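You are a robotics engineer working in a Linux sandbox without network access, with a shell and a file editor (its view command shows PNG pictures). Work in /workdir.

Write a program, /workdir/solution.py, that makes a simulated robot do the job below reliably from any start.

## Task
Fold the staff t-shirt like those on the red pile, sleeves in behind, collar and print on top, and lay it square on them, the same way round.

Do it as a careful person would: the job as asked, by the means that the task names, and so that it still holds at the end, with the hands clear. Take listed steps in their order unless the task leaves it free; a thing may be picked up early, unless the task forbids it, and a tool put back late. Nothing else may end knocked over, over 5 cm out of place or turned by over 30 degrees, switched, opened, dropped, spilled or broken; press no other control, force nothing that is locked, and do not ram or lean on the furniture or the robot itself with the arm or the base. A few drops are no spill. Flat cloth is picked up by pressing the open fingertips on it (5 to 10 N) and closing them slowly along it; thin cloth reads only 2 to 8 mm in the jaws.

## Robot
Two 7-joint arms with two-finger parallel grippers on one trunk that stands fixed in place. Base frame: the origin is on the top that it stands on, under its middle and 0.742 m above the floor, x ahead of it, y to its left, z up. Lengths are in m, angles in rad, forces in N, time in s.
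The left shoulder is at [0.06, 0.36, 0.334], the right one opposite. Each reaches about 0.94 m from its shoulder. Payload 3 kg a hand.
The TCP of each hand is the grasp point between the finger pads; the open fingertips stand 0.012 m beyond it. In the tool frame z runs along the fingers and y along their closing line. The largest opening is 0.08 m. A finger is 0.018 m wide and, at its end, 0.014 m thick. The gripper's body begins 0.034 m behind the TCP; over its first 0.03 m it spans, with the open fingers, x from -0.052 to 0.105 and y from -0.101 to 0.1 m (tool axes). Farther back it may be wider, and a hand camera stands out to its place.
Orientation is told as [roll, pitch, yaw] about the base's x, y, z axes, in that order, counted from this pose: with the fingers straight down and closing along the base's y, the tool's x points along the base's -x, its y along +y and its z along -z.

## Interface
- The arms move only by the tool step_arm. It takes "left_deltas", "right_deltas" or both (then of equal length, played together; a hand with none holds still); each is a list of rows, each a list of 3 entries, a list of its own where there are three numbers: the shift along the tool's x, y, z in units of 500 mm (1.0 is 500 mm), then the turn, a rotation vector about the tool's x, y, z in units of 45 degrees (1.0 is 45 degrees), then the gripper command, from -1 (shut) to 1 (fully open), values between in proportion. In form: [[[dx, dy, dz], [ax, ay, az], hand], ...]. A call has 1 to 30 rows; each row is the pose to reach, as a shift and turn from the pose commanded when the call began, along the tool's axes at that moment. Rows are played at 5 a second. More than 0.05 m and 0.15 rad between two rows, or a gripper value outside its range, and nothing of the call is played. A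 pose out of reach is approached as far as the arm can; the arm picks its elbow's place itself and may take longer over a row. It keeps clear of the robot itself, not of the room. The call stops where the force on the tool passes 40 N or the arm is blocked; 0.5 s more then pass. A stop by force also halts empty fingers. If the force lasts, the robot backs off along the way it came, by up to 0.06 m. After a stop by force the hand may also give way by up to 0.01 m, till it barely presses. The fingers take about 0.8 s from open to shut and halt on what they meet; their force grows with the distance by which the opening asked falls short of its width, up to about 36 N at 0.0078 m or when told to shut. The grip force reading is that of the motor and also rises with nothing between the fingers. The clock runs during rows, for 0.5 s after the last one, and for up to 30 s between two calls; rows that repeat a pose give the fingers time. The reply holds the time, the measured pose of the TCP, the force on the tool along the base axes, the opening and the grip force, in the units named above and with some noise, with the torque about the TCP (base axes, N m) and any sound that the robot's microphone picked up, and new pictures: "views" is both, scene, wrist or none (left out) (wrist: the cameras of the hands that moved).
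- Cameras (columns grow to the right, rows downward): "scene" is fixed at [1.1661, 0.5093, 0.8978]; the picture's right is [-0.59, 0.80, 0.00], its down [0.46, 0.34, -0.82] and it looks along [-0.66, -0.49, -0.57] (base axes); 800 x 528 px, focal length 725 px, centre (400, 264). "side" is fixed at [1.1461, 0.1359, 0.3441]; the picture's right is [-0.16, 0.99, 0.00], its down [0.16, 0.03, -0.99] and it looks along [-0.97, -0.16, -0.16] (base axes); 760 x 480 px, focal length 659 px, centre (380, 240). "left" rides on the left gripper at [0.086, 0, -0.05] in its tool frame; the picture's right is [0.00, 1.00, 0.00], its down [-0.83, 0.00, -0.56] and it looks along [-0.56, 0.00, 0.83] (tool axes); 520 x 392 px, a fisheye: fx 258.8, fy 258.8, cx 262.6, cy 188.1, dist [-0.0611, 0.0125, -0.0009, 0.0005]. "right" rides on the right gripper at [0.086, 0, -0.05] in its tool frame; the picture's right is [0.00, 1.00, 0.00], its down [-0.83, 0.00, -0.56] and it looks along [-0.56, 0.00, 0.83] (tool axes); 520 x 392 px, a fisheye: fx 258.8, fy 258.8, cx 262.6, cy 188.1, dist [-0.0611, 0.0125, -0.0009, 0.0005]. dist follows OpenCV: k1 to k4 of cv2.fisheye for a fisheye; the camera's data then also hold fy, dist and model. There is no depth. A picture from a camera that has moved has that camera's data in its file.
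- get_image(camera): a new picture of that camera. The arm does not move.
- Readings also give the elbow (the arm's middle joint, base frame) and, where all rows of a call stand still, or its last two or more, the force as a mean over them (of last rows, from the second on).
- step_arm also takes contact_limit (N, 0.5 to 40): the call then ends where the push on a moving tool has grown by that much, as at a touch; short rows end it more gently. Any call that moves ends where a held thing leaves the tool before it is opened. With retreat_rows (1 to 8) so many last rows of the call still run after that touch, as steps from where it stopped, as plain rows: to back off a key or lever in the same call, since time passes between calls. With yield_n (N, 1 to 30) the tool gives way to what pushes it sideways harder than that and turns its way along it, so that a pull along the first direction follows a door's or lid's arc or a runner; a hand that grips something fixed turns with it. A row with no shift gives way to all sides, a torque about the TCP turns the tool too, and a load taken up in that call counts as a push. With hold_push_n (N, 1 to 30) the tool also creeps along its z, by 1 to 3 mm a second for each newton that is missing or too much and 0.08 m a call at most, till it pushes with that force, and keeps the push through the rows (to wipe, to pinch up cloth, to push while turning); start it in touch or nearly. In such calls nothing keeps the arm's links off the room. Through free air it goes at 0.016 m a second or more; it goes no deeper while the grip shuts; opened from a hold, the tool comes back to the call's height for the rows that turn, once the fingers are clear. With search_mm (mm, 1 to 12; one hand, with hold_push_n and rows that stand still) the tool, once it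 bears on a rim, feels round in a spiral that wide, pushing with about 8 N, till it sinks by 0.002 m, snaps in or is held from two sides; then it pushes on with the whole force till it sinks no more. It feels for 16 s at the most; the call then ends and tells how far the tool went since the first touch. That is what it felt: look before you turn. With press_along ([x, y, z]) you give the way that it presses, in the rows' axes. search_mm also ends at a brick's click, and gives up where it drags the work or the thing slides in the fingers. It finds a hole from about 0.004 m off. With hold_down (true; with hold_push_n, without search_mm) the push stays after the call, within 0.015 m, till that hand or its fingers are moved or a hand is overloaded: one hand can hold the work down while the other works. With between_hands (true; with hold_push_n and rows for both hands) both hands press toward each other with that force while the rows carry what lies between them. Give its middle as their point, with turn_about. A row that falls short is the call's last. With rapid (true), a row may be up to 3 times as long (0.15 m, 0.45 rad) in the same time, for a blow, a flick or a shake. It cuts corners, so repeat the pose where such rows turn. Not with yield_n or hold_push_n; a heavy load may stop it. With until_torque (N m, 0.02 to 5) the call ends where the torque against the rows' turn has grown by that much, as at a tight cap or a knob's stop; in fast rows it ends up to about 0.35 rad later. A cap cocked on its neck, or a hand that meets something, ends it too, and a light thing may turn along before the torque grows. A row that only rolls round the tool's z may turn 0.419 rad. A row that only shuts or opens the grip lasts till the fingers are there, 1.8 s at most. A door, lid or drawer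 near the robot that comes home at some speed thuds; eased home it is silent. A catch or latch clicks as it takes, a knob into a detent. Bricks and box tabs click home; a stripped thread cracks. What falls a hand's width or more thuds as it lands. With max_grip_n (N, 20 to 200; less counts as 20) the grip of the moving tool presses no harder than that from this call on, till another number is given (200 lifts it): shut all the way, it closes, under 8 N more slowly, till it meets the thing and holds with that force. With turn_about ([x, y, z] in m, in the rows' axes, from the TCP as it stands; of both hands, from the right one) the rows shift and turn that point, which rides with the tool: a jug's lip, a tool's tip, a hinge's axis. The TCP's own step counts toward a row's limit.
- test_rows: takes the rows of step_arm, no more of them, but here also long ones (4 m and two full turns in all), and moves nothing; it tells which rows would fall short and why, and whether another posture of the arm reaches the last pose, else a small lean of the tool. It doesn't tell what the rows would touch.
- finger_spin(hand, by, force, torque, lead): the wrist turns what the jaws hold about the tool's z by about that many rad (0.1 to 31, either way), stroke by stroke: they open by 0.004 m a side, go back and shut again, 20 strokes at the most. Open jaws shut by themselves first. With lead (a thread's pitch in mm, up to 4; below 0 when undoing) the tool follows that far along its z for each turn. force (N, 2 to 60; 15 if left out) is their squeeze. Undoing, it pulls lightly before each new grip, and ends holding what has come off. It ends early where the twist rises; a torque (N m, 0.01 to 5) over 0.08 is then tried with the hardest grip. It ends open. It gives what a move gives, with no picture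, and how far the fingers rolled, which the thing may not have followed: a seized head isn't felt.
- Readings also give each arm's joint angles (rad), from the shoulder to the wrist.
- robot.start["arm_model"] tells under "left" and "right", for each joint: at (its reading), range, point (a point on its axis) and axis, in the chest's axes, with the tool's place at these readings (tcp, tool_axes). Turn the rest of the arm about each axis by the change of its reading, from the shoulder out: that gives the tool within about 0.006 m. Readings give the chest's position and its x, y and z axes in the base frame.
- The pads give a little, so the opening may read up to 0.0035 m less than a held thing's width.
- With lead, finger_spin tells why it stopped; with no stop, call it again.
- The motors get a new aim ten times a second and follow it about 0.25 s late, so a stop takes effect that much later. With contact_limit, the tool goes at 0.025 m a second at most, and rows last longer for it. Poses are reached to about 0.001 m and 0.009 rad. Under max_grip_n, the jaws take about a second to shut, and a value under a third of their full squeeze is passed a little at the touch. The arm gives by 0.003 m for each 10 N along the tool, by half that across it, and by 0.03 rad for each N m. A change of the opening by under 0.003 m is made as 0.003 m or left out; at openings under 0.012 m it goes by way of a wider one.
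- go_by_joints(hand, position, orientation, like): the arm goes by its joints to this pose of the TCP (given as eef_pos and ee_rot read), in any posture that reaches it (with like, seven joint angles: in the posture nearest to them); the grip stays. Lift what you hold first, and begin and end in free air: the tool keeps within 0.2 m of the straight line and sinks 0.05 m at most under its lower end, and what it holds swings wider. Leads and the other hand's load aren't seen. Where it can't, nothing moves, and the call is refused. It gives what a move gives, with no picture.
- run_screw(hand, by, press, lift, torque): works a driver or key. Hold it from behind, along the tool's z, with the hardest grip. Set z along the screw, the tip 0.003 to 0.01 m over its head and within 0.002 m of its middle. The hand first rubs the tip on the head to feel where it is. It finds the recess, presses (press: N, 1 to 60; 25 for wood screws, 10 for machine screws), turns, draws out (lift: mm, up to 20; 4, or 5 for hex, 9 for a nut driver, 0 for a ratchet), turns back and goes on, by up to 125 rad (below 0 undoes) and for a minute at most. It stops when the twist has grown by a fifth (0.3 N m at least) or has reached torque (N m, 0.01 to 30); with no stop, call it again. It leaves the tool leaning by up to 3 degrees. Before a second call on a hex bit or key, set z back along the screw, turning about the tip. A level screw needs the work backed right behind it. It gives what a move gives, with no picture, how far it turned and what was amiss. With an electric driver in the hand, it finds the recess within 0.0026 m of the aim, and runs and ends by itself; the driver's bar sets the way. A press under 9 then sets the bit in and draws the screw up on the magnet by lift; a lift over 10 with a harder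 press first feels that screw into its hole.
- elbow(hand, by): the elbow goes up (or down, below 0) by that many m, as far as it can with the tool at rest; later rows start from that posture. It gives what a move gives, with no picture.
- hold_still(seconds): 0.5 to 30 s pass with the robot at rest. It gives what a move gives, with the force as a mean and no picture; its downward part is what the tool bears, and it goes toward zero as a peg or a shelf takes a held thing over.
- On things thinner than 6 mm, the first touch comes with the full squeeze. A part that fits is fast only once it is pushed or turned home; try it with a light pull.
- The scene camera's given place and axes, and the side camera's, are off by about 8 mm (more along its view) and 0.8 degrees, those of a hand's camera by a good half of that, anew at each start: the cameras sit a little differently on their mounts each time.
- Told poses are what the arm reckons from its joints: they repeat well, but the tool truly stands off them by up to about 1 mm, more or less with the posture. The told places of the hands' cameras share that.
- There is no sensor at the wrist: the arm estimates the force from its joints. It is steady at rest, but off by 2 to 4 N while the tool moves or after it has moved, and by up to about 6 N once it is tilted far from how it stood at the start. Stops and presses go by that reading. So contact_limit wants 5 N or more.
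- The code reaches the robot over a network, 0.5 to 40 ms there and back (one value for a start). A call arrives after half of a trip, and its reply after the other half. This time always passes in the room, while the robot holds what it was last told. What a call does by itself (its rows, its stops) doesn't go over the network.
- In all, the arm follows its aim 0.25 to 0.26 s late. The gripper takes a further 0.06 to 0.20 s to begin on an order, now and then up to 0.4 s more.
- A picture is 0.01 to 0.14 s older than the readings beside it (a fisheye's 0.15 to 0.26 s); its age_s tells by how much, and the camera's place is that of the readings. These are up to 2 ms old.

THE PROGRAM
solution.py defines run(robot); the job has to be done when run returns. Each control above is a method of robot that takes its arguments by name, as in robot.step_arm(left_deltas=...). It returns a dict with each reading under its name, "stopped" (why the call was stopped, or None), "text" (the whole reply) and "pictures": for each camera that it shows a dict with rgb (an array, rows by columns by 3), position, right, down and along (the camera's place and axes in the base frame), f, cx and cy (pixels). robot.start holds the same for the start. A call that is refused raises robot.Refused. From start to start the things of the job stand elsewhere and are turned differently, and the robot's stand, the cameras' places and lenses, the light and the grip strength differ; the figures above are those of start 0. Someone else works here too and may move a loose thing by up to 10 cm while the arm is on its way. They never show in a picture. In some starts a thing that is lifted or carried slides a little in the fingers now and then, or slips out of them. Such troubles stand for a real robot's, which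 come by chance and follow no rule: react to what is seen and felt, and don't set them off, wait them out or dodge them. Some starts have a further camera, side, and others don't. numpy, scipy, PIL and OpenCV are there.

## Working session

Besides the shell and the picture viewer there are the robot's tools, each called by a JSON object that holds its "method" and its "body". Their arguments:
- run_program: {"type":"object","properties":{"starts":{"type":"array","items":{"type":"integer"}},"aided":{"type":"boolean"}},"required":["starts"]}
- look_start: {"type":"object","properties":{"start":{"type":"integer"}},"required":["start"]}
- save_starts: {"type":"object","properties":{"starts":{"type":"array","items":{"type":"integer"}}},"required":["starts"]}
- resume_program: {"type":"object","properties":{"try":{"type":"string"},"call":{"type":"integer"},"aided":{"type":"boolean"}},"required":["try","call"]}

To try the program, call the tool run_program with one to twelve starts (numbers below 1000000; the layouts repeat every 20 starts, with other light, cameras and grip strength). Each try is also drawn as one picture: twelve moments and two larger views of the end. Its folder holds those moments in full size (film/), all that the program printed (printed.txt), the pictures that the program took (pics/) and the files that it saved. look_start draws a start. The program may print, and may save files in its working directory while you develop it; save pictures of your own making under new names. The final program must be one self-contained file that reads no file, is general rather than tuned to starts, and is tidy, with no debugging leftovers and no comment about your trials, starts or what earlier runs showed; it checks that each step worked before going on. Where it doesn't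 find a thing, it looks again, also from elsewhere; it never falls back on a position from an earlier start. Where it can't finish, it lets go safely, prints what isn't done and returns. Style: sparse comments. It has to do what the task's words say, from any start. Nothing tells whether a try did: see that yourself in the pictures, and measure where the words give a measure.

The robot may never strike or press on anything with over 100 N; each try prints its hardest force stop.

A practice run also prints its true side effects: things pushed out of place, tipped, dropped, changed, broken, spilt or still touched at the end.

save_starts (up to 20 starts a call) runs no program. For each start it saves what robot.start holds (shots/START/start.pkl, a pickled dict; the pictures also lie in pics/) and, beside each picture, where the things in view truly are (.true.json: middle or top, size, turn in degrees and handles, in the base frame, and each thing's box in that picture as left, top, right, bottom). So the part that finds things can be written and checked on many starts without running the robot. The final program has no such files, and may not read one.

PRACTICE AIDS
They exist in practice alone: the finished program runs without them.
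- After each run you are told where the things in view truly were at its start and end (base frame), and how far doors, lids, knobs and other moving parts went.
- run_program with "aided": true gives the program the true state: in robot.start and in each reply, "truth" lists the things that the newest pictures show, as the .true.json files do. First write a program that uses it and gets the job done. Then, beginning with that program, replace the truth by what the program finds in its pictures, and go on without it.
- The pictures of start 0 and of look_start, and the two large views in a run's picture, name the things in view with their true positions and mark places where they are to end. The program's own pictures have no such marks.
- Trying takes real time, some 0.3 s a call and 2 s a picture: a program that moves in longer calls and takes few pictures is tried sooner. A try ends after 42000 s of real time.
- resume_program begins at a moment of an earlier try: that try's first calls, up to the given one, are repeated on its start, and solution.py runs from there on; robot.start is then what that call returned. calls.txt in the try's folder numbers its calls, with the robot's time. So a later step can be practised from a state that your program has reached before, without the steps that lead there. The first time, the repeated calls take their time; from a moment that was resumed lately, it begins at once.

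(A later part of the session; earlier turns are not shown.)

```bash
cd /workdir
cat dev/fake.py dev/patch.py dev/pick.py dev/tr.py dev/fin.py dev/mont.py dev/jl.py dev/vis.py dev/t_plan.py
```

```text
# kinematic dry run with a rough IK: catches exceptions, over-long rows, joint limits
import sys,pickle,json,os,glob,numpy as np,cv2
sys.path.insert(0,'/workdir/dev'); import vis
from scipy.spatial.transform import Rotation as Rot
from scipy.optimize import least_squares
R0=np.diag([-1.,1,-1])
def rod(a,t):
    K=np.array([[0,-a[2],a[1]],[a[2],0,-a[0]],[-a[1],a[0],0]]); return np.eye(3)+np.sin(t)*K+(1-np.cos(t))*K@K
def fk(m,q):
    R=np.eye(3);t=np.zeros(3);A=[];P=[]
    for a,p,d in zip(m['axis'],m['point'],q-np.array(m['at'])):
        a=np.array(a)/np.linalg.norm(a);p=np.array(p)+[0,0,.334];A.append(R@a);P.append(R@p+t)
        r=rod(a,d); t=t+R@(p-r@p); R=R@r
    p=R@(np.array(m['tcp'])+[0,0,.334])+t;A=np.array(A);P=np.array(P)
    return p,R@np.array(m['tool_axes']).T,np.vstack([np.cross(A,p-P).T,A.T]),P
def ik(m,q,p,R):
    lo,hi=np.array(m['range']).T;lo[3]=.55;mid=(lo+hi)/2
    for i in range(25):
        a,b,J,_=fk(m,q);e=np.r_[p-a,Rot.from_matrix(R@b.T).as_rotvec()]
        u=(q-mid)/(hi-mid); W=np.diag(np.maximum(1-u**4,.01)); Ji=W@J.T@np.linalg.inv(J@W@J.T+2e-4*np.eye(6))
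        dq=Ji@e+(np.eye(7)-Ji@J)@(-.05*u**5-.02*u*[0,0,1,0,0,0,0])*(i<8); q=np.clip(q+dq/max(1,abs(dq).max()/.2),lo,hi)
        if i>8 and np.linalg.norm(e)<1e-3: break
    return q,np.linalg.norm(e[:3]),np.linalg.norm(e[3:])
class Fake:
    class Refused(Exception): pass
    def __init__(s,n):
        s.start=pickle.load(open(f'/workdir/shots/{n}/start.pkl','rb')); s.start['truth']=json.load(open(f'/workdir/shots/{n}/pics/000_scene.true.json'))['things']
        s.st=dict(s.start); s.st.pop('truth'); s.st['pictures']={}; s.n=0; s.q={h:np.array(s.start[h+'_joint angles']) for h in('left','right')}; s.z=s.start['truth'][1]['foot_top_z'][0]-.02
        s.src=[vis.load(glob.glob(f'/workdir/runs/00[89]_start{n}')[0]+'/c001_'+h) for h in('left','right')]
    def pose(s,h): return np.array(s.st[h+'_eef_pos']),Rot.from_euler('xyz',s.st[h+'_ee_rot']).as_matrix()@R0
    def pic(s,h):
        c=dict(s.start['pictures'][h]);p,R=s.pose(h);c['position']=p+R@solution.CAMERA_AT;c['right'],c['down'],c['along']=(R@solution.CAMERA_AXES).T
        v,u=np.indices((392,520));x,y=(u-c['cx'])/c['f'],(v-c['cy'])/c['fy'];td=np.hypot(x,y)+1e-9;t=td.copy()
        for i in range(6): t=td/np.polyval([*c['dist'][::-1],1],t*t)
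        d=np.stack([np.sin(t)*x/td,np.sin(t)*y/td,np.cos(t)],-1)@np.array([c['right'],c['down'],c['along']])
        P=c['position']+d*((c['position'][2]-.01)/np.maximum(-d[...,2],1e-3))[...,None];src=s.src[1];uv=vis.project(src,P).astype('f')
        c['rgb']=cv2.remap(src['rgb'],uv[...,0],uv[...,1],1);return c
    def step_arm(s,rapid=False,**k):
        s.n+=1; s.st['pictures']={}; s.st['stopped']=None
        for h in('left','right'):
            rows=k.get(h+'_deltas')
            if not rows: continue
            assert len(rows)<=30; json.dumps(rows)
            p,R=s.pose(h)
            d=np.array([[0,0,0]]+[r[0] for r in rows])*.5; w=Rot.from_rotvec(np.array([[0,0,0]]+[r[1] for r in rows])*np.pi/4)
            m=3 if rapid else 1
            assert np.linalg.norm(np.diff(d,axis=0),axis=1).max()<=.05*m and (w[:-1].inv()*w[1:]).magnitude().max()<=.15*m
            assert all(abs(r[2])<=1 for r in rows); bad=[]
            for i in range(1,len(d)):
                s.q[h],e,f=ik(s.start['arm_model'][h],s.q[h],p+R@d[i],R@w[i].as_matrix())
                if e>.005 or f>.03: bad.append((i,round(e,3),round(f,2),np.round(p+R@d[i],2).tolist(),np.round(s.q[h],1).tolist()))
            if bad: print('  IK',s.n,[f.name for f in __import__('traceback').extract_stack()][3:-4],h,len(bad),*map(str,max(bad,key=lambda b:b[1]+.1*b[2])))
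            e=p+R@d[-1]
            if k.get('contact_limit') or k.get('hold_push_n'): e[2]=s.z+.016; s.st['stopped']='touch' if k.get('contact_limit') else None
            s.st[h+'_eef_pos']=list(e); s.st[h+'_ee_rot']=list(Rot.from_matrix(R@w[-1].as_matrix()@R0).as_euler('xyz')); n=len(rows)
            s.st[h+'_gripper_width']=max(.005,(rows[-1][2]+1)*.04); s.st[h+'_joint angles']=np.round(s.q[h],2).tolist()
            if k.get('views') in('both','wrist'): s.st['pictures'][h]=s.pic(h)
        s.st['time_s']+=n*.2+.5
        return dict(s.st)
    def get_image(s,camera): s.n+=1; return dict(s.st,pictures={camera:s.pic(camera) if camera in s.q else s.start['pictures'][camera]})
    def hold_still(s,seconds): s.n+=1; return dict(s.st)
os.makedirs('/tmp/fk',exist_ok=True); os.chdir('/tmp/fk'); sys.path.insert(0,'/workdir')
import solution,time
if os.path.exists('/workdir/dev/patch.py'): exec(open('/workdir/dev/patch.py').read())
for n in sys.argv[1:]:
    t=time.time(); f=Fake(n); solution.run(f); print(n,round(f.st['time_s']),f.n,round(time.time()-t,1))
S=solution
S.lowest_corner=lambda v,a:np.array([.39,.02,.27])
S.find_collar=lambda m,e,l:(e,[e(-.016+np.arange(70)*.0025*.45,s*(.08+np.arange(70)*.0025*.89))*S.LEVEL for s in(1,-1)])
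_o=S.Job.take_crease
def take_crease(s,site):
    ro=S.run_out; S.run_out=lambda *a:np.array([.2]); fp=S.find_print; S.find_print=lambda *a:site(.24)
    try: return _o(s,site)
    finally: S.run_out=ro; S.find_print=fp
S.Job.take_crease=take_crease
Fake.elbow=lambda s,**k:dict(s.st)
Fake.go_by_joints=lambda s,**k:dict(s.st)
# pick.py run fnpattern index cam starts... -> prints picture files of the index-th call whose fn matches and has pictures
import sys,re,os,glob
def pick(run,pat,idx,cam,s):
    d=f'runs/{run}_start{s}'; c=[]
    for l in open(d+'/log.txt'):
        m=re.match(r'# (\d+) (\S+)',l)
        if m and re.search(pat,m[2]):
            fs=[f for k in(['left','right'] if cam=='hand' else [cam]) for f in glob.glob(f'{d}/c{int(m[1]):03d}_{k}.png')]
            if fs: c.append(fs[0])
    return c if idx=='all' else c[int(idx):][:1] if -len(c)<=int(idx) else []
if __name__=='__main__':
    print(*[f for s in sys.argv[5:] for i in sys.argv[3].split(',') for f in pick(*sys.argv[1:3],i,sys.argv[4],s)])
def truths(d):
    import ast
    T={};n=0
    for l in open(d+'/log.txt'):
        if l.startswith('# '): n=int(l.split()[1])
        elif l.startswith('   truth'): T[n]=ast.literal_eval(l[9:])
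    return T
def at(f):
    T=truths(os.path.dirname(f)); n=int(os.path.basename(f)[1:4]); return T[max(k for k in T if k<=n)]
# tr.py run fnpattern starts...: truth keypoints after the matching calls
import sys,re,ast,numpy as np
def cm(p): return '('+','.join(str(int(round(x*100))) for x in p)+')'
for s in sys.argv[3:]:
    print('==',s); cur=None
    for l in open(f'runs/{sys.argv[1]}_start{s}/log.txt'):
        m=re.match(r'# (\d+) (\S+)',l)
        if m: cur=l if re.search(sys.argv[2],m[2]) else None
        elif cur and l.startswith('   truth'):
            t=ast.literal_eval(l[9:]); hs=' '.join(h+cm(ast.literal_eval(p))+f'w{float(w)*1000:.0f}' for h,p,w in re.findall(r'([lr])(\[.*?\]) w([\d.]+)',cur))
            print(cur.split()[1],hs,*[n+cm(c) for n,c in zip(('H0','H1','S2','S3'),t['own_corners'])],'N'+cm(t['neck']))
# fin.py run starts: half fold and final state, rectified, with the true pile box
import sys,re,ast; sys.path.insert(0,'dev')
from vis import *; from ortho import ortho; from pick import *
run=sys.argv[1]; ims=[]
for s in sys.argv[2:]:
    d=f'runs/{run}_start{s}'; L=open(d+'/log.txt').read()
    P=[t for t in json.load(open(f'shots/{int(s)%20}/pics/000_scene.true.json'))['things'] if t['name'].startswith('folded')][0]
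    print(P); print(re.search('trim.*',L)[0][-130:])
    o,a=re.search(r'\nhalve (\[.*?\]) (\S+)',L).groups(); o=np.array(eval(o)); a=np.radians(float(a))
    f=pick(run,'look/photo',6,'right',s)[0]; print(at(f))
    ims.append(ortho(f,o+.165*np.array([np.cos(a),np.sin(a),0]),a,.01,(.25,.3),box=[(.372,.286)]))
    f=pick(run,'look/photo',-1,'right',s)[0]; print(at(f))
    for g,z in((pick(run,'look/photo',1,'right',s)[0],.035),(f,.045)): ims.append(ortho(g,P['centre'],np.radians(P['yaw']-90),z,box=[(.372,.286)]))
cv2.imwrite('v/a.jpg',grid(ims,3)[...,::-1],[1,92])
import sys; sys.path.insert(0,'/workdir/dev')
from vis import *
import os
if os.path.exists("/workdir/v/a.jpg"): os.remove("/workdir/v/a.jpg")
# usage: mont.py ncols height files...
n=int(sys.argv[1]);H=int(sys.argv[2]);ims=[]
for f in [f for f in sys.argv[3:] if os.path.exists(f)]:
    im=cv2.imread(f); im=cv2.resize(im,(im.shape[1]*H//im.shape[0],H),interpolation=cv2.INTER_AREA if H<im.shape[0] else cv2.INTER_CUBIC)
    p=f.split('/'); cv2.putText(im,p[1].split('_')[-1][5:]+' '+p[-1][:-4] if len(p)>2 else f,(4,14),0,0.5,(0,255,0),1); ims.append(im)
cv2.imwrite('/workdir/v/a.jpg',grid(ims,n),[1,90])
import sys,re,ast; sys.path.insert(0,'dev')
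from vis import *
exec(''.join(open(f'dev/{n}.py').read() for n in('motion','sight','plan')))
src=open('dev/fake.py').read(); exec(src[src.index('def rod'):src.index('def ik')])
for s in sys.argv[3:]:
  M=pickle.load(open(f'shots/{int(s)%20}/start.pkl','rb'))['arm_model']; print('==',s)
  for l in open(f'runs/{sys.argv[1]}_start{s}/log.txt'):
    if l.startswith('# '): cur=l.split()[1:3]
    elif l.startswith('   state') and re.search(sys.argv[2],cur[1]):
        q=[np.array(eval(x)) for x in re.findall(r'\((\[.*?\])',l)]; out=[]; sp=[]; mo=[]
        for h,qq in zip(HANDS,q):
            p,R,J,P=fk(M[h],qq); y,t=yaw_and_tilt(R); L,_=limbs(h,p,R); mo.append(L.copy())
            out.append(f"{h[0]} q{np.round(qq,1).tolist()} y{y:.1f} t{np.round(t[:2],1).tolist()} de{length(P[3]-L[10]):.2f}")
            L[7:11]=[L[7]+f*(P[3]-L[7]) for f in(0,.33,.66,1)]; L[11]=(P[3]+SHOULDER[h])/2; sp.append(L)
        g=[length(a[0][:,None]-a[1])-LIMB_RADII[:,None]-LIMB_RADII for a in(sp,mo)]
        print(cur[0],cur[1][-12:],*out,'gap %.3f %.3f'%(g[0].min(),g[1].min()),*np.unravel_index(g[0].argmin(),g[0].shape))
import numpy as np, cv2, json, pickle
def load(path):
    path=path.replace('.png','').replace('.json','')
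    c=json.load(open(path+'.json'))
    c={k:(np.array(v) if isinstance(v,list) else v) for k,v in c.items()}
    c['rgb']=cv2.imread(path+'.png')[...,::-1].copy()
    return c
def project(c,P):
    d=np.asarray(P,float)-c['position']
    x,y,z=d@c['right'],d@c['down'],d@c['along']
    if c.get('model')=='fisheye':
        r=np.hypot(x,y)+1e-12; t=np.arctan2(r,z); k=c['dist']; t2=t*t
        td=t*(1+t2*(k[0]+t2*(k[1]+t2*(k[2]+t2*k[3]))))
        return np.stack([c['f']*td*x/r+c['cx'],c['fy']*td*y/r+c['cy']],-1)
    z=np.where(z>1e-3,z,1e-6)
    return np.stack([c['f']*x/z+c['cx'],c.get('fy',c['f'])*y/z+c['cy']],-1)
def top(c,x0=-0.3,x1=0.9,y0=-0.7,y1=1.1,res=0.004,z=0):
    # rows: x decreasing (robot at the bottom), cols: y decreasing
    X,Y=np.meshgrid(np.arange(x1,x0,-res),np.arange(y1,y0,-res),indexing='ij')
    uv=project(c,np.stack([X,Y,X*0+z],-1)).astype(np.float32)
    return cv2.remap(c['rgb'],uv[...,0],uv[...,1],cv2.INTER_CUBIC),uv,X,Y
def grid(ims,n):
    h=max(i.shape[0] for i in ims);w=max(i.shape[1] for i in ims)
    ims=[np.pad(i,((0,h-i.shape[0]),(0,w-i.shape[1]),(0,0))) for i in ims]
    while len(ims)%n: ims.append(ims[0]*0)
    return np.vstack([np.hstack(ims[j:j+n]) for j in range(0,len(ims),n)])
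def plane(c,o,a,b,wa,wb,res=0.0015):
    A,Bb=np.meshgrid(np.arange(0,wa,res),np.arange(0,wb,res))
    uv=project(c,np.array(o)+A[...,None]*np.array(a)+Bb[...,None]*np.array(b)).astype(np.float32)
    return cv2.remap(c['rgb'],uv[...,0],uv[...,1],cv2.INTER_CUBIC)
def dots(im,res,step=0.1):
    im=im.copy()
    for i in np.arange(0,im.shape[0],step/res):
        for j in np.arange(0,im.shape[1],step/res): cv2.circle(im,(int(j),int(i)),1,(0,255,0),-1)
    return im
import sys,glob,time; sys.path.insert(0,'dev')
from vis import *
exec(''.join(open(f'dev/{n}.py').read() for n in('motion','sight','plan')))
o=pickle.load(open('dev/layouts.pkl','rb')); ims=[]
for s in range(20):
    pile,br=Frame(*o[s][:2]),Frame(*o[s][2:4]); t0=time.time()
    hs={f:halving_site(pile,br,f) for f in(1,-1)}; f=min(hs,key=lambda f:hs[f][1])
    sp,c=spreading_site(pile,br,'left' if f>0 else 'right',1)
    print(s,*[(f,np.round(h.origin[:2],2).tolist(),round(np.degrees(h.angle)),round(float(c),2)) for f,(h,c) in hs.items()],'spread',np.round(sp.origin[:2],2),round(np.degrees(sp.angle)),round(c,2),round(time.time()-t0,1))
    im=np.full((275,400,3),255,np.uint8); px=lambda p:(int((0.9-p[1])/.004),int((1.0-p[0])/.004))
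    cv2.line(im,px(br(0,-.3)),px(br(0,1.3)),(0,0,0))
    cv2.fillPoly(im,[np.array([px(pile(a*.172,b*.135)) for a,b in((1,1),(1,-1),(-1,-1),(-1,1))])],(255,150,150))
    for p,r in(((0,0),.05),((.06,.36),.08),((.06,-.36),.08)): cv2.circle(im,px(p),int(r/.004),(120,120,120),-1)
    h=hs[f][0]
    cv2.polylines(im,[np.array([px(h(a,b)) for a,b in((0,0),(-.02,.08),(.03,.23),(.14,.35),(.25,.23),(.33,.23),(.33,-.23),(.25,-.23),(.14,-.35),(.03,-.23),(-.02,-.08))])],True,(0,0,255))
    cv2.line(im,px(h(.035,.138)),px(h(.305,.138)),(0,0,255),2)
    cv2.polylines(im,[np.array([px(sp(a,b)) for a,b in((.14,.35),(.03,.23),(-.02,.08),(0,0),(.35,0),(0,0),(-.02,-.08),(.03,-.23),(.14,-.35))])],False,(0,160,0))
    sd=SIDE['left' if f>0 else 'right']; cv2.line(im,px(sp(.105,.305*sd)),px(sp(.36,-.22*sd)),(0,200,200))
    cv2.putText(im,str(s),(5,20),0,0.7,(0,0,0),2); ims.append(im)
cv2.imwrite('v/a.jpg',grid(ims,5)[...,::-1],[1,90])
```

```bash
cd /workdir && ls runs | tail -15 && grep -v 'truth\|state' runs/012_start12/log.txt | cut -c1-230
```

```text
011_start0
011_start12
011_start17
012_start12
012_start13
012_start14
012_start15
012_start16
012_start17
012_start4
012_start5
012_start6
012_start7
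012_start8
012_start9
12 1 {'d': 0.125, 'w': 0.3, 'arc': 0.21, 'ro': 0.06, 'ymin': -1}
# 1 look/photograph t 2.3 l[0.552, 0.293, 0.496] w0.08 r[0.445, -0.111, 0.535] w0.08 ['scene', 'right', 'left']  
# 2 look/photograph t 5.3 l[0.42, 0.6, 0.359] w0.08 r[0.639, -0.174, 0.392] w0.08 ['scene', 'right', 'left']  
# 3 look/photograph t 9.4 l[0.42, 0.6, 0.359] w0.08 r[0.536, -0.148, 0.389] w0.08 ['scene', 'right', 'left']  
# 4 look/photograph t 13.6 l[0.543, -0.056, 0.413] w0.08 r[0.42, -0.6, 0.36] w0.08 ['scene', 'right', 'left']  
trim {'left': array([-7.54267580e-06,  4.51496916e-03,  2.22221089e-03]), 'right': array([ 2.95851240e-04, -3.71924822e-04, -4.92120443e-05])} (array([ 0.595 , -0.1826, -0.005 ]), np.float64(64.1), np.float64(0.9615384615384616)) 
# 5 look/photograph t 16.6 l[0.245, -0.062, 0.336] w0.08 r[0.42, -0.6, 0.36] w0.08 ['scene', 'right', 'left']  
pinch {'left': ([0.209, -0.022, -0.005], 0.53, -0.37, 0.0, 0.0)}
# 6 lift_by_tip/pinch t 20.0 l[0.209, -0.021, 0.023] w0.06   
# 7 lift_by_tip/pinch t 21.6 l[0.209, -0.022, 0.009] w0.06  stopped in row 5 (left hand): the force on the tool changed by as much as was asked; the commanded pose now lies on the row's line, as far along as the tool got 
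# 8 lift_by_tip/pinch t 23.1 l[0.209, -0.022, 0.009] w0.004 ['scene', 'left']  
# 9 lift_by_tip t 29.9 l[0.379, 0.004, 1.04] w0.004   
# 10 take_lowest/photograph t 32.2 r[0.388, -0.222, 0.28] w0.08 ['scene', 'right']  
# 11 take_lowest/photograph t 34.2 r[0.569, -0.118, 0.28] w0.08 ['scene', 'right']  
# 12 take_lowest/photograph t 35.8 r[0.492, -0.192, 0.281] w0.08 ['scene', 'right']  
corner [0.3425, 0.019, 0.27]
# 13 take_lowest t 38.0 r[0.34, 0.026, 0.293] w0.08   
# 14 take_lowest t 40.0 r[0.34, 0.026, 0.293] w0.0032   
spread [0.24, -0.28, -0.0075] 25.0 0.44
# 15 spread t 46.4 l[0.027, -0.134, 0.292] w0.004 r[0.397, -0.542, 0.692] w0.0028   
# 16 spread t 47.5 l[0.028, -0.134, 0.292] w0.004 ['scene']  
# 17 spread t 50.7 l[0.207, 0.041, 0.033] w0.004 r[0.577, -0.368, 0.431] w0.0028 ['scene']  
# 18 spread t 53.3 l[0.206, 0.041, 0.033] w0.004 r[0.796, -0.223, 0.102] w0.0028 ['scene']  
# 19 spread t 54.9 l[0.206, 0.041, 0.033] w0.08 r[0.796, -0.223, 0.101] w0.0796   
# 20 look/photograph t 58.8 l[0.419, 0.602, 0.358] w0.08 r[0.335, -0.237, 0.368] w0.0796 ['scene', 'right', 'left']  
# 21 look/raise_elbows t 60.3 l[0.419, 0.602, 0.358] w0.08   ['left hand out of reach, approached as far as the arm can: row 1']
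collar 1.3823
neck [0.2627, -0.2633, -0.0075] 21.9054 [0.0276, 0.0055]
pinch {'left': ([0.222, -0.086, -0.008], 3.09, 0.0, 0.0, 0.0), 'right': ([0.381, -0.397, -0.008], 0.89, 0.0, 0.0, 0.0)}
# 22 take_shoulders/pinch t 65.1 l[0.223, -0.085, 0.021] w0.05 r[0.382, -0.397, 0.02] w0.0496   
# 23 take_shoulders/pinch t 66.6 l[0.223, -0.086, 0.009] w0.05  stopped in row 5 (left hand): the force on the tool changed by as much as was asked; the commanded pose now lies on the row's line, as far along as the tool got 
# 24 take_shoulders/pinch t 68.0 r[0.382, -0.397, 0.01] w0.0496  stopped in row 5 (right hand): the force on the tool changed by as much as was asked; the commanded pose now lies on the row's line, as far along as the tool got 
# 25 take_shoulders/pinch t 73.5 l[0.223, -0.087, 0.01] w0.004 r[0.381, -0.397, 0.01] w0.004 ['scene', 'right', 'left']  
halve [0.33, -0.22, -0.0075] 70.0 0.1725 0.6265
# 26 halve t 78.2 l[0.209, -0.049, 0.699] w0.004 r[0.533, -0.166, 0.698] w0.004   
# 27 halve t 81.1 l[0.178, -0.133, 0.679] w0.004 r[0.502, -0.25, 0.678] w0.004 ['scene', 'right', 'left']  
# 28 halve t 85.9 l[0.3, 0.202, 0.309] w0.004 r[0.624, 0.082, 0.308] w0.004 ['scene']  
# 29 halve t 88.0 l[0.236, 0.027, 0.202] w0.004 r[0.56, -0.091, 0.202] w0.004 ['scene']  
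# 30 halve t 90.7 l[0.184, -0.118, 0.018] w0.004 r[0.507, -0.236, 0.064] w0.004 ['scene']  
# 31 halve t 92.0 l[0.184, -0.118, 0.018] w0.04 r[0.507, -0.236, 0.064] w0.04   
# 32 look/photograph t 96.4 l[0.419, 0.6, 0.36] w0.08 r[0.397, -0.011, 0.368] w0.08 ['scene', 'right', 'left']  
collar 2.9437
crease True [0.3309, -0.2033, -0.0075] 66.1452 [0.016, 0.0049] 0.321 [0.267, 0.326, 0.321] 0.2137
pinch {'right': ([0.214, -0.107, -0.008], 1.15, 0.0, 0.08, 0.0), 'left': ([0.315, 0.122, -0.008], 4.3, 0.0, 0.0, 0.0)}
# 33 take_crease/pinch t 100.1 l[0.315, 0.123, 0.021] w0.06 r[0.214, -0.107, 0.019] w0.06   
# 34 take_crease/pinch t 101.4 r[0.214, -0.107, 0.012] w0.06  stopped in row 4 (right hand): the force on the tool changed by as much as was asked; the commanded pose now lies on the row's line, as far along as the tool got 
# 35 take_crease/pinch t 102.7 l[0.316, 0.123, 0.013] w0.06  stopped in row 4 (left hand): the force on the tool changed by as much as was asked; the commanded pose now lies on the row's line, as far along as the tool got 
# 36 take_crease/pinch t 108.2 l[0.316, 0.123, 0.013] w0.006 r[0.214, -0.106, 0.013] w0.0064 ['scene', 'right', 'left']  
# 37 lay_on_pile t 111.1 l[0.448, 0.064, 0.332] w0.006 r[0.348, -0.166, 0.333] w0.0064 ['scene']  
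# 38 lay_on_pile t 115.2 l[0.545, -0.009, 0.571] w0.006 r[0.436, -0.236, 0.572] w0.0064 ['scene', 'right', 'left']  
# 39 lay_on_pile/raise_elbows t 116.5 r[0.436, -0.236, 0.572] w0.0064   ['right hand out of reach, approached as far as the arm can: row 1']
# 40 lay_on_pile get_image ['taken']
# 41 lay_on_pile t 120.5 l[0.789, -0.127, 0.327] w0.006 r[0.679, -0.354, 0.328] w0.0064 ['scene']  
# 42 lay_on_pile t 124.8 l[0.531, -0.002, 0.062] w0.0056 r[0.423, -0.228, 0.063] w0.0064 ['scene', 'right', 'left']  
# 43 lay_on_pile t 125.9 l[0.531, -0.002, 0.062] w0.0356 r[0.423, -0.229, 0.063] w0.0352   
# 44 lay_on_pile t 127.3 l[0.501, 0.012, 0.123] w0.0356 r[0.392, -0.215, 0.124] w0.0352   
# 45 look/photograph t 131.0 l[0.419, 0.6, 0.359] w0.0796 r[0.643, -0.166, 0.409] w0.0796 ['scene', 'right', 'left']  
# 46 look/raise_elbows t 132.8 l[0.419, 0.6, 0.359] w0.0796   ['left hand out of reach, approached as far as the arm can: row 1']
# 47 lay_on_pile get_image ['taken']
```

```bash
cd /workdir && ls runs/012_start12 | head -80 | tr '\n' ' '; ls runs/012_start12/film | tr '\n' ' '; python3 dev/mont.py 4 330 $(for n in 008 010 016 017 018 020 025 027 028 029 030 032 037 038 041 045; do echo runs/012_start12/c${n}_scene.png; done)
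```

```text
c001_left.json c001_left.png c001_right.json c001_right.png c001_scene.json c001_scene.png c002_left.json c002_left.png c002_right.json c002_right.png c002_scene.json c002_scene.png c003_left.json c003_left.png c003_right.json c003_right.png c003_scene.json c003_scene.png c004_left.json c004_left.png c004_right.json c004_right.png c004_scene.json c004_scene.png c005_left.json c005_left.png c005_right.json c005_right.png c005_scene.json c005_scene.png c008_left.json c008_left.png c008_scene.json c008_scene.png c010_right.json c010_right.png c010_scene.json c010_scene.png c011_right.json c011_right.png c011_scene.json c011_scene.png c012_right.json c012_right.png c012_scene.json c012_scene.png c016_scene.json c016_scene.png c017_scene.json c017_scene.png c018_scene.json c018_scene.png c020_left.json c020_left.png c020_right.json c020_right.png c020_scene.json c020_scene.png c025_left.json c025_left.png c025_right.json c025_right.png c025_scene.json c025_scene.png c027_left.json c027_left.png c027_right.json c027_right.png c027_scene.json c027_scene.png c028_scene.json c028_scene.png c029_scene.json c029_scene.png c030_scene.json c030_scene.png c032_left.json c032_left.png c032_right.json c032_right.png 00_0s.png 01_9s.png 02_17s.png 03_32s.png 04_46s.png 05_53s.png 06_65s.png 07_86s.png 08_96s.png 09_111s.png 10_121s.png 11_133s.png 
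```

View /workdir/v/a.jpg

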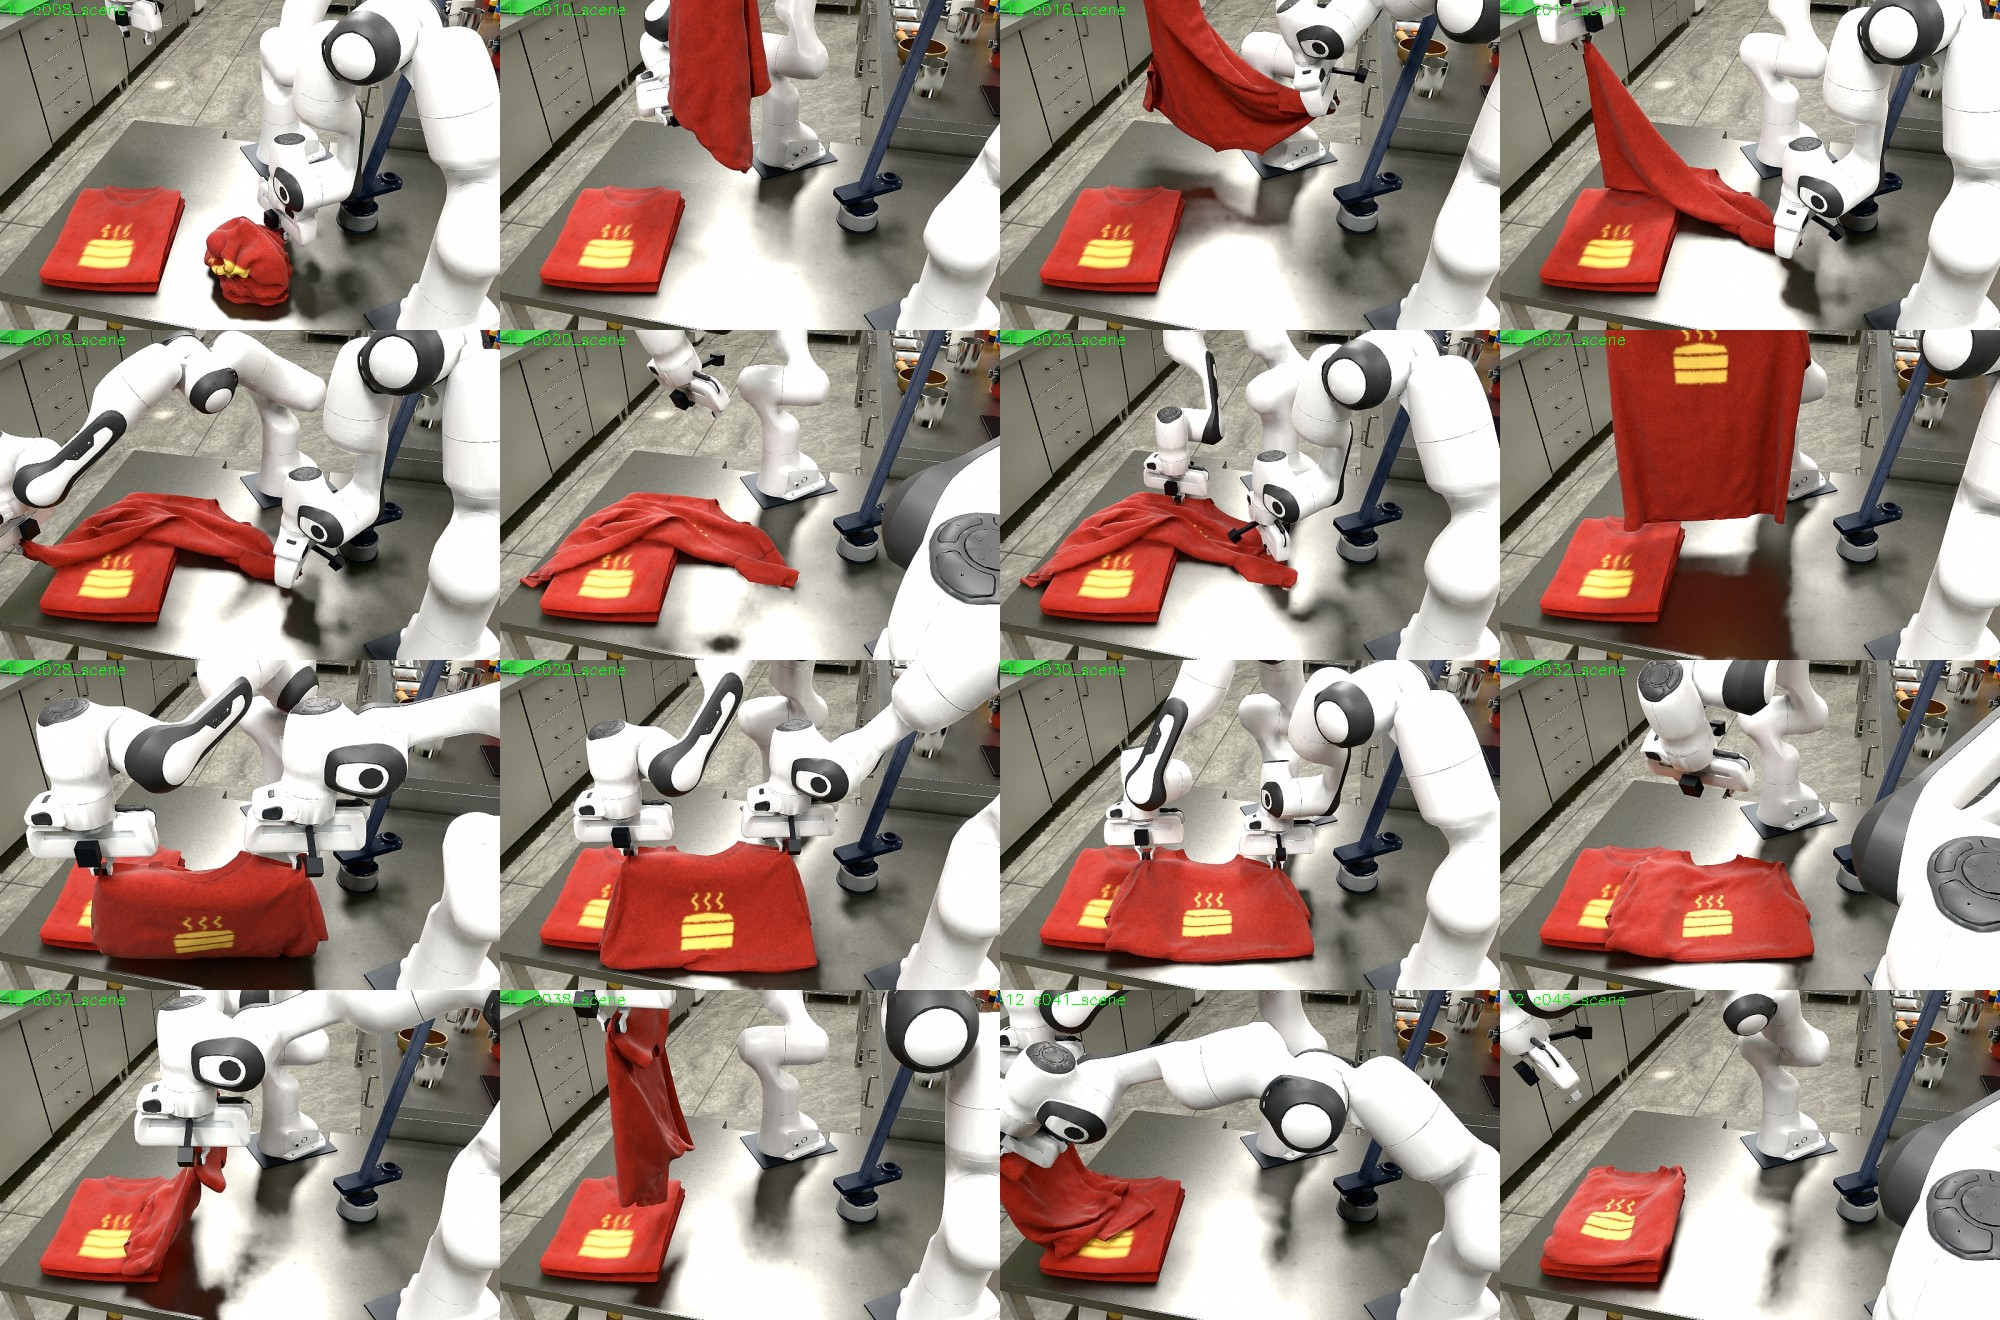

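```bash
cd /workdir && python3 dev/mont.py 4 375 $(python3 dev/pick.py 012 look/photo 5 hand 6 9 13 15 8 5 7 4 12 17 14 16); python3 dev/pick.py 012 look/photo 5 hand 6 9 13 15 8 5 7 4 12 17 14 16; python3 dev/mont.py 4 330 $(python3 dev/pick.py 012 look/photo 5 scene 6 9 13 15 8 5 7 4 12 17 14 16); python3 dev/t_plan.py > /tmp/plan.txt; cp v/a.jpg v/b.jpg;  python3 dev/mont.py 4 330 $(python3 dev/pick.py 012 look/photo 5 scene 6 9 13 15 8 5 7 4 12 17 14 16); cat /tmp/plan.txt
```

```text
runs/012_start6/c022_left.png runs/012_start9/c020_left.png runs/012_start13/c022_left.png runs/012_start15/c021_left.png runs/012_start8/c021_left.png runs/012_start5/c021_left.png runs/012_start7/c021_left.png runs/012_start4/c021_left.png runs/012_start12/c020_left.png runs/012_start17/c022_left.png runs/012_start14/c021_left.png runs/012_start16/c021_left.png
0 (1, [0.21, 0.08], 0, 0.21) (-1, [0.55, 0.25], 170, 0.17) spread [0.2  0.41] 20 0.02 1.0
1 (1, [0.19, 0.12], -10, 0.12) (-1, [0.55, 0.25], 170, 0.09) spread [0.24 0.41] 15 0.0 1.0
2 (1, [0.29, -0.25], 45, 0.21) (-1, [0.4, 0.15], 205, 0.42) spread [ 0.2  -0.26] 15 0.05 1.0
3 (1, [0.21, -0.02], 30, 0.08) (-1, [0.55, 0.25], 170, 0.15) spread [0.22 0.34] -20 0.0 1.1
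4 (1, [0.25, -0.27], 35, 0.24) (-1, [0.53, 0.04], 190, 0.42) spread [ 0.18 -0.27] 10 0.09 1.0
5 (1, [0.3, -0.22], 45, 0.05) (-1, [0.54, -0.13], 155, 0.12) spread [ 0.24 -0.02] 0 0.02 1.1
6 (1, [0.24, -0.01], 45, 0.22) (-1, [0.55, 0.25], 170, 0.2) spread [0.2  0.41] 25 0.02 1.0
7 (1, [0.32, -0.24], 65, 0.04) (-1, [0.53, -0.13], 155, 0.13) spread [ 0.25 -0.02] 0 0.02 1.0
8 (1, [0.19, -0.04], 25, 0.06) (-1, [0.55, 0.25], 170, 0.11) spread [0.22 0.34] -20 0.0 1.0
9 (1, [0.23, 0.19], -5, 0.06) (-1, [0.57, 0.19], 165, 0.06) spread [0.27 0.4 ] 20 0.0 1.0
10 (1, [0.31, -0.25], 60, 0.16) (-1, [0.52, -0.06], 165, 0.25) spread [ 0.18 -0.28] 10 0.06 1.1
11 (1, [0.21, 0.08], 0, 0.17) (-1, [0.55, 0.25], 170, 0.14) spread [0.22 0.41] 25 0.02 1.0
12 (1, [0.31, -0.26], 60, 0.22) (-1, [0.4, 0.15], 205, 0.37) spread [ 0.24 -0.28] 20 0.01 1.0
13 (1, [0.21, 0.2], -10, 0.29) (-1, [0.55, 0.3], 175, 0.14) spread [0.25 0.41] 25 0.01 1.0
14 (1, [0.25, -0.17], 30, 0.21) (-1, [0.53, 0.1], 200, 0.29) spread [0.21 0.  ] -10 0.04 1.0
15 (1, [0.18, 0.09], -10, 0.27) (-1, [0.55, 0.25], 170, 0.21) spread [0.18 0.41] 20 0.02 1.0
16 (1, [0.27, -0.17], 35, 0.23) (-1, [0.54, 0.13], 205, 0.34) spread [ 0.24 -0.28] 20 0.04 1.0
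17 (1, [0.28, -0.22], 50, 0.19) (-1, [0.52, -0.06], 165, 0.28) spread [ 0.19 -0.28] 5 0.07 1.0
18 (1, [0.23, -0.1], 25, 0.04) (-1, [0.54, 0.13], 205, 0.08) spread [0.24 0.08] -15 0.0 1.1
19 (1, [0.27, 0.18], -10, 0.04) (-1, [0.61, 0.21], 165, 0.02) spread [0.32 0.35] 20 0.0 1.0
```

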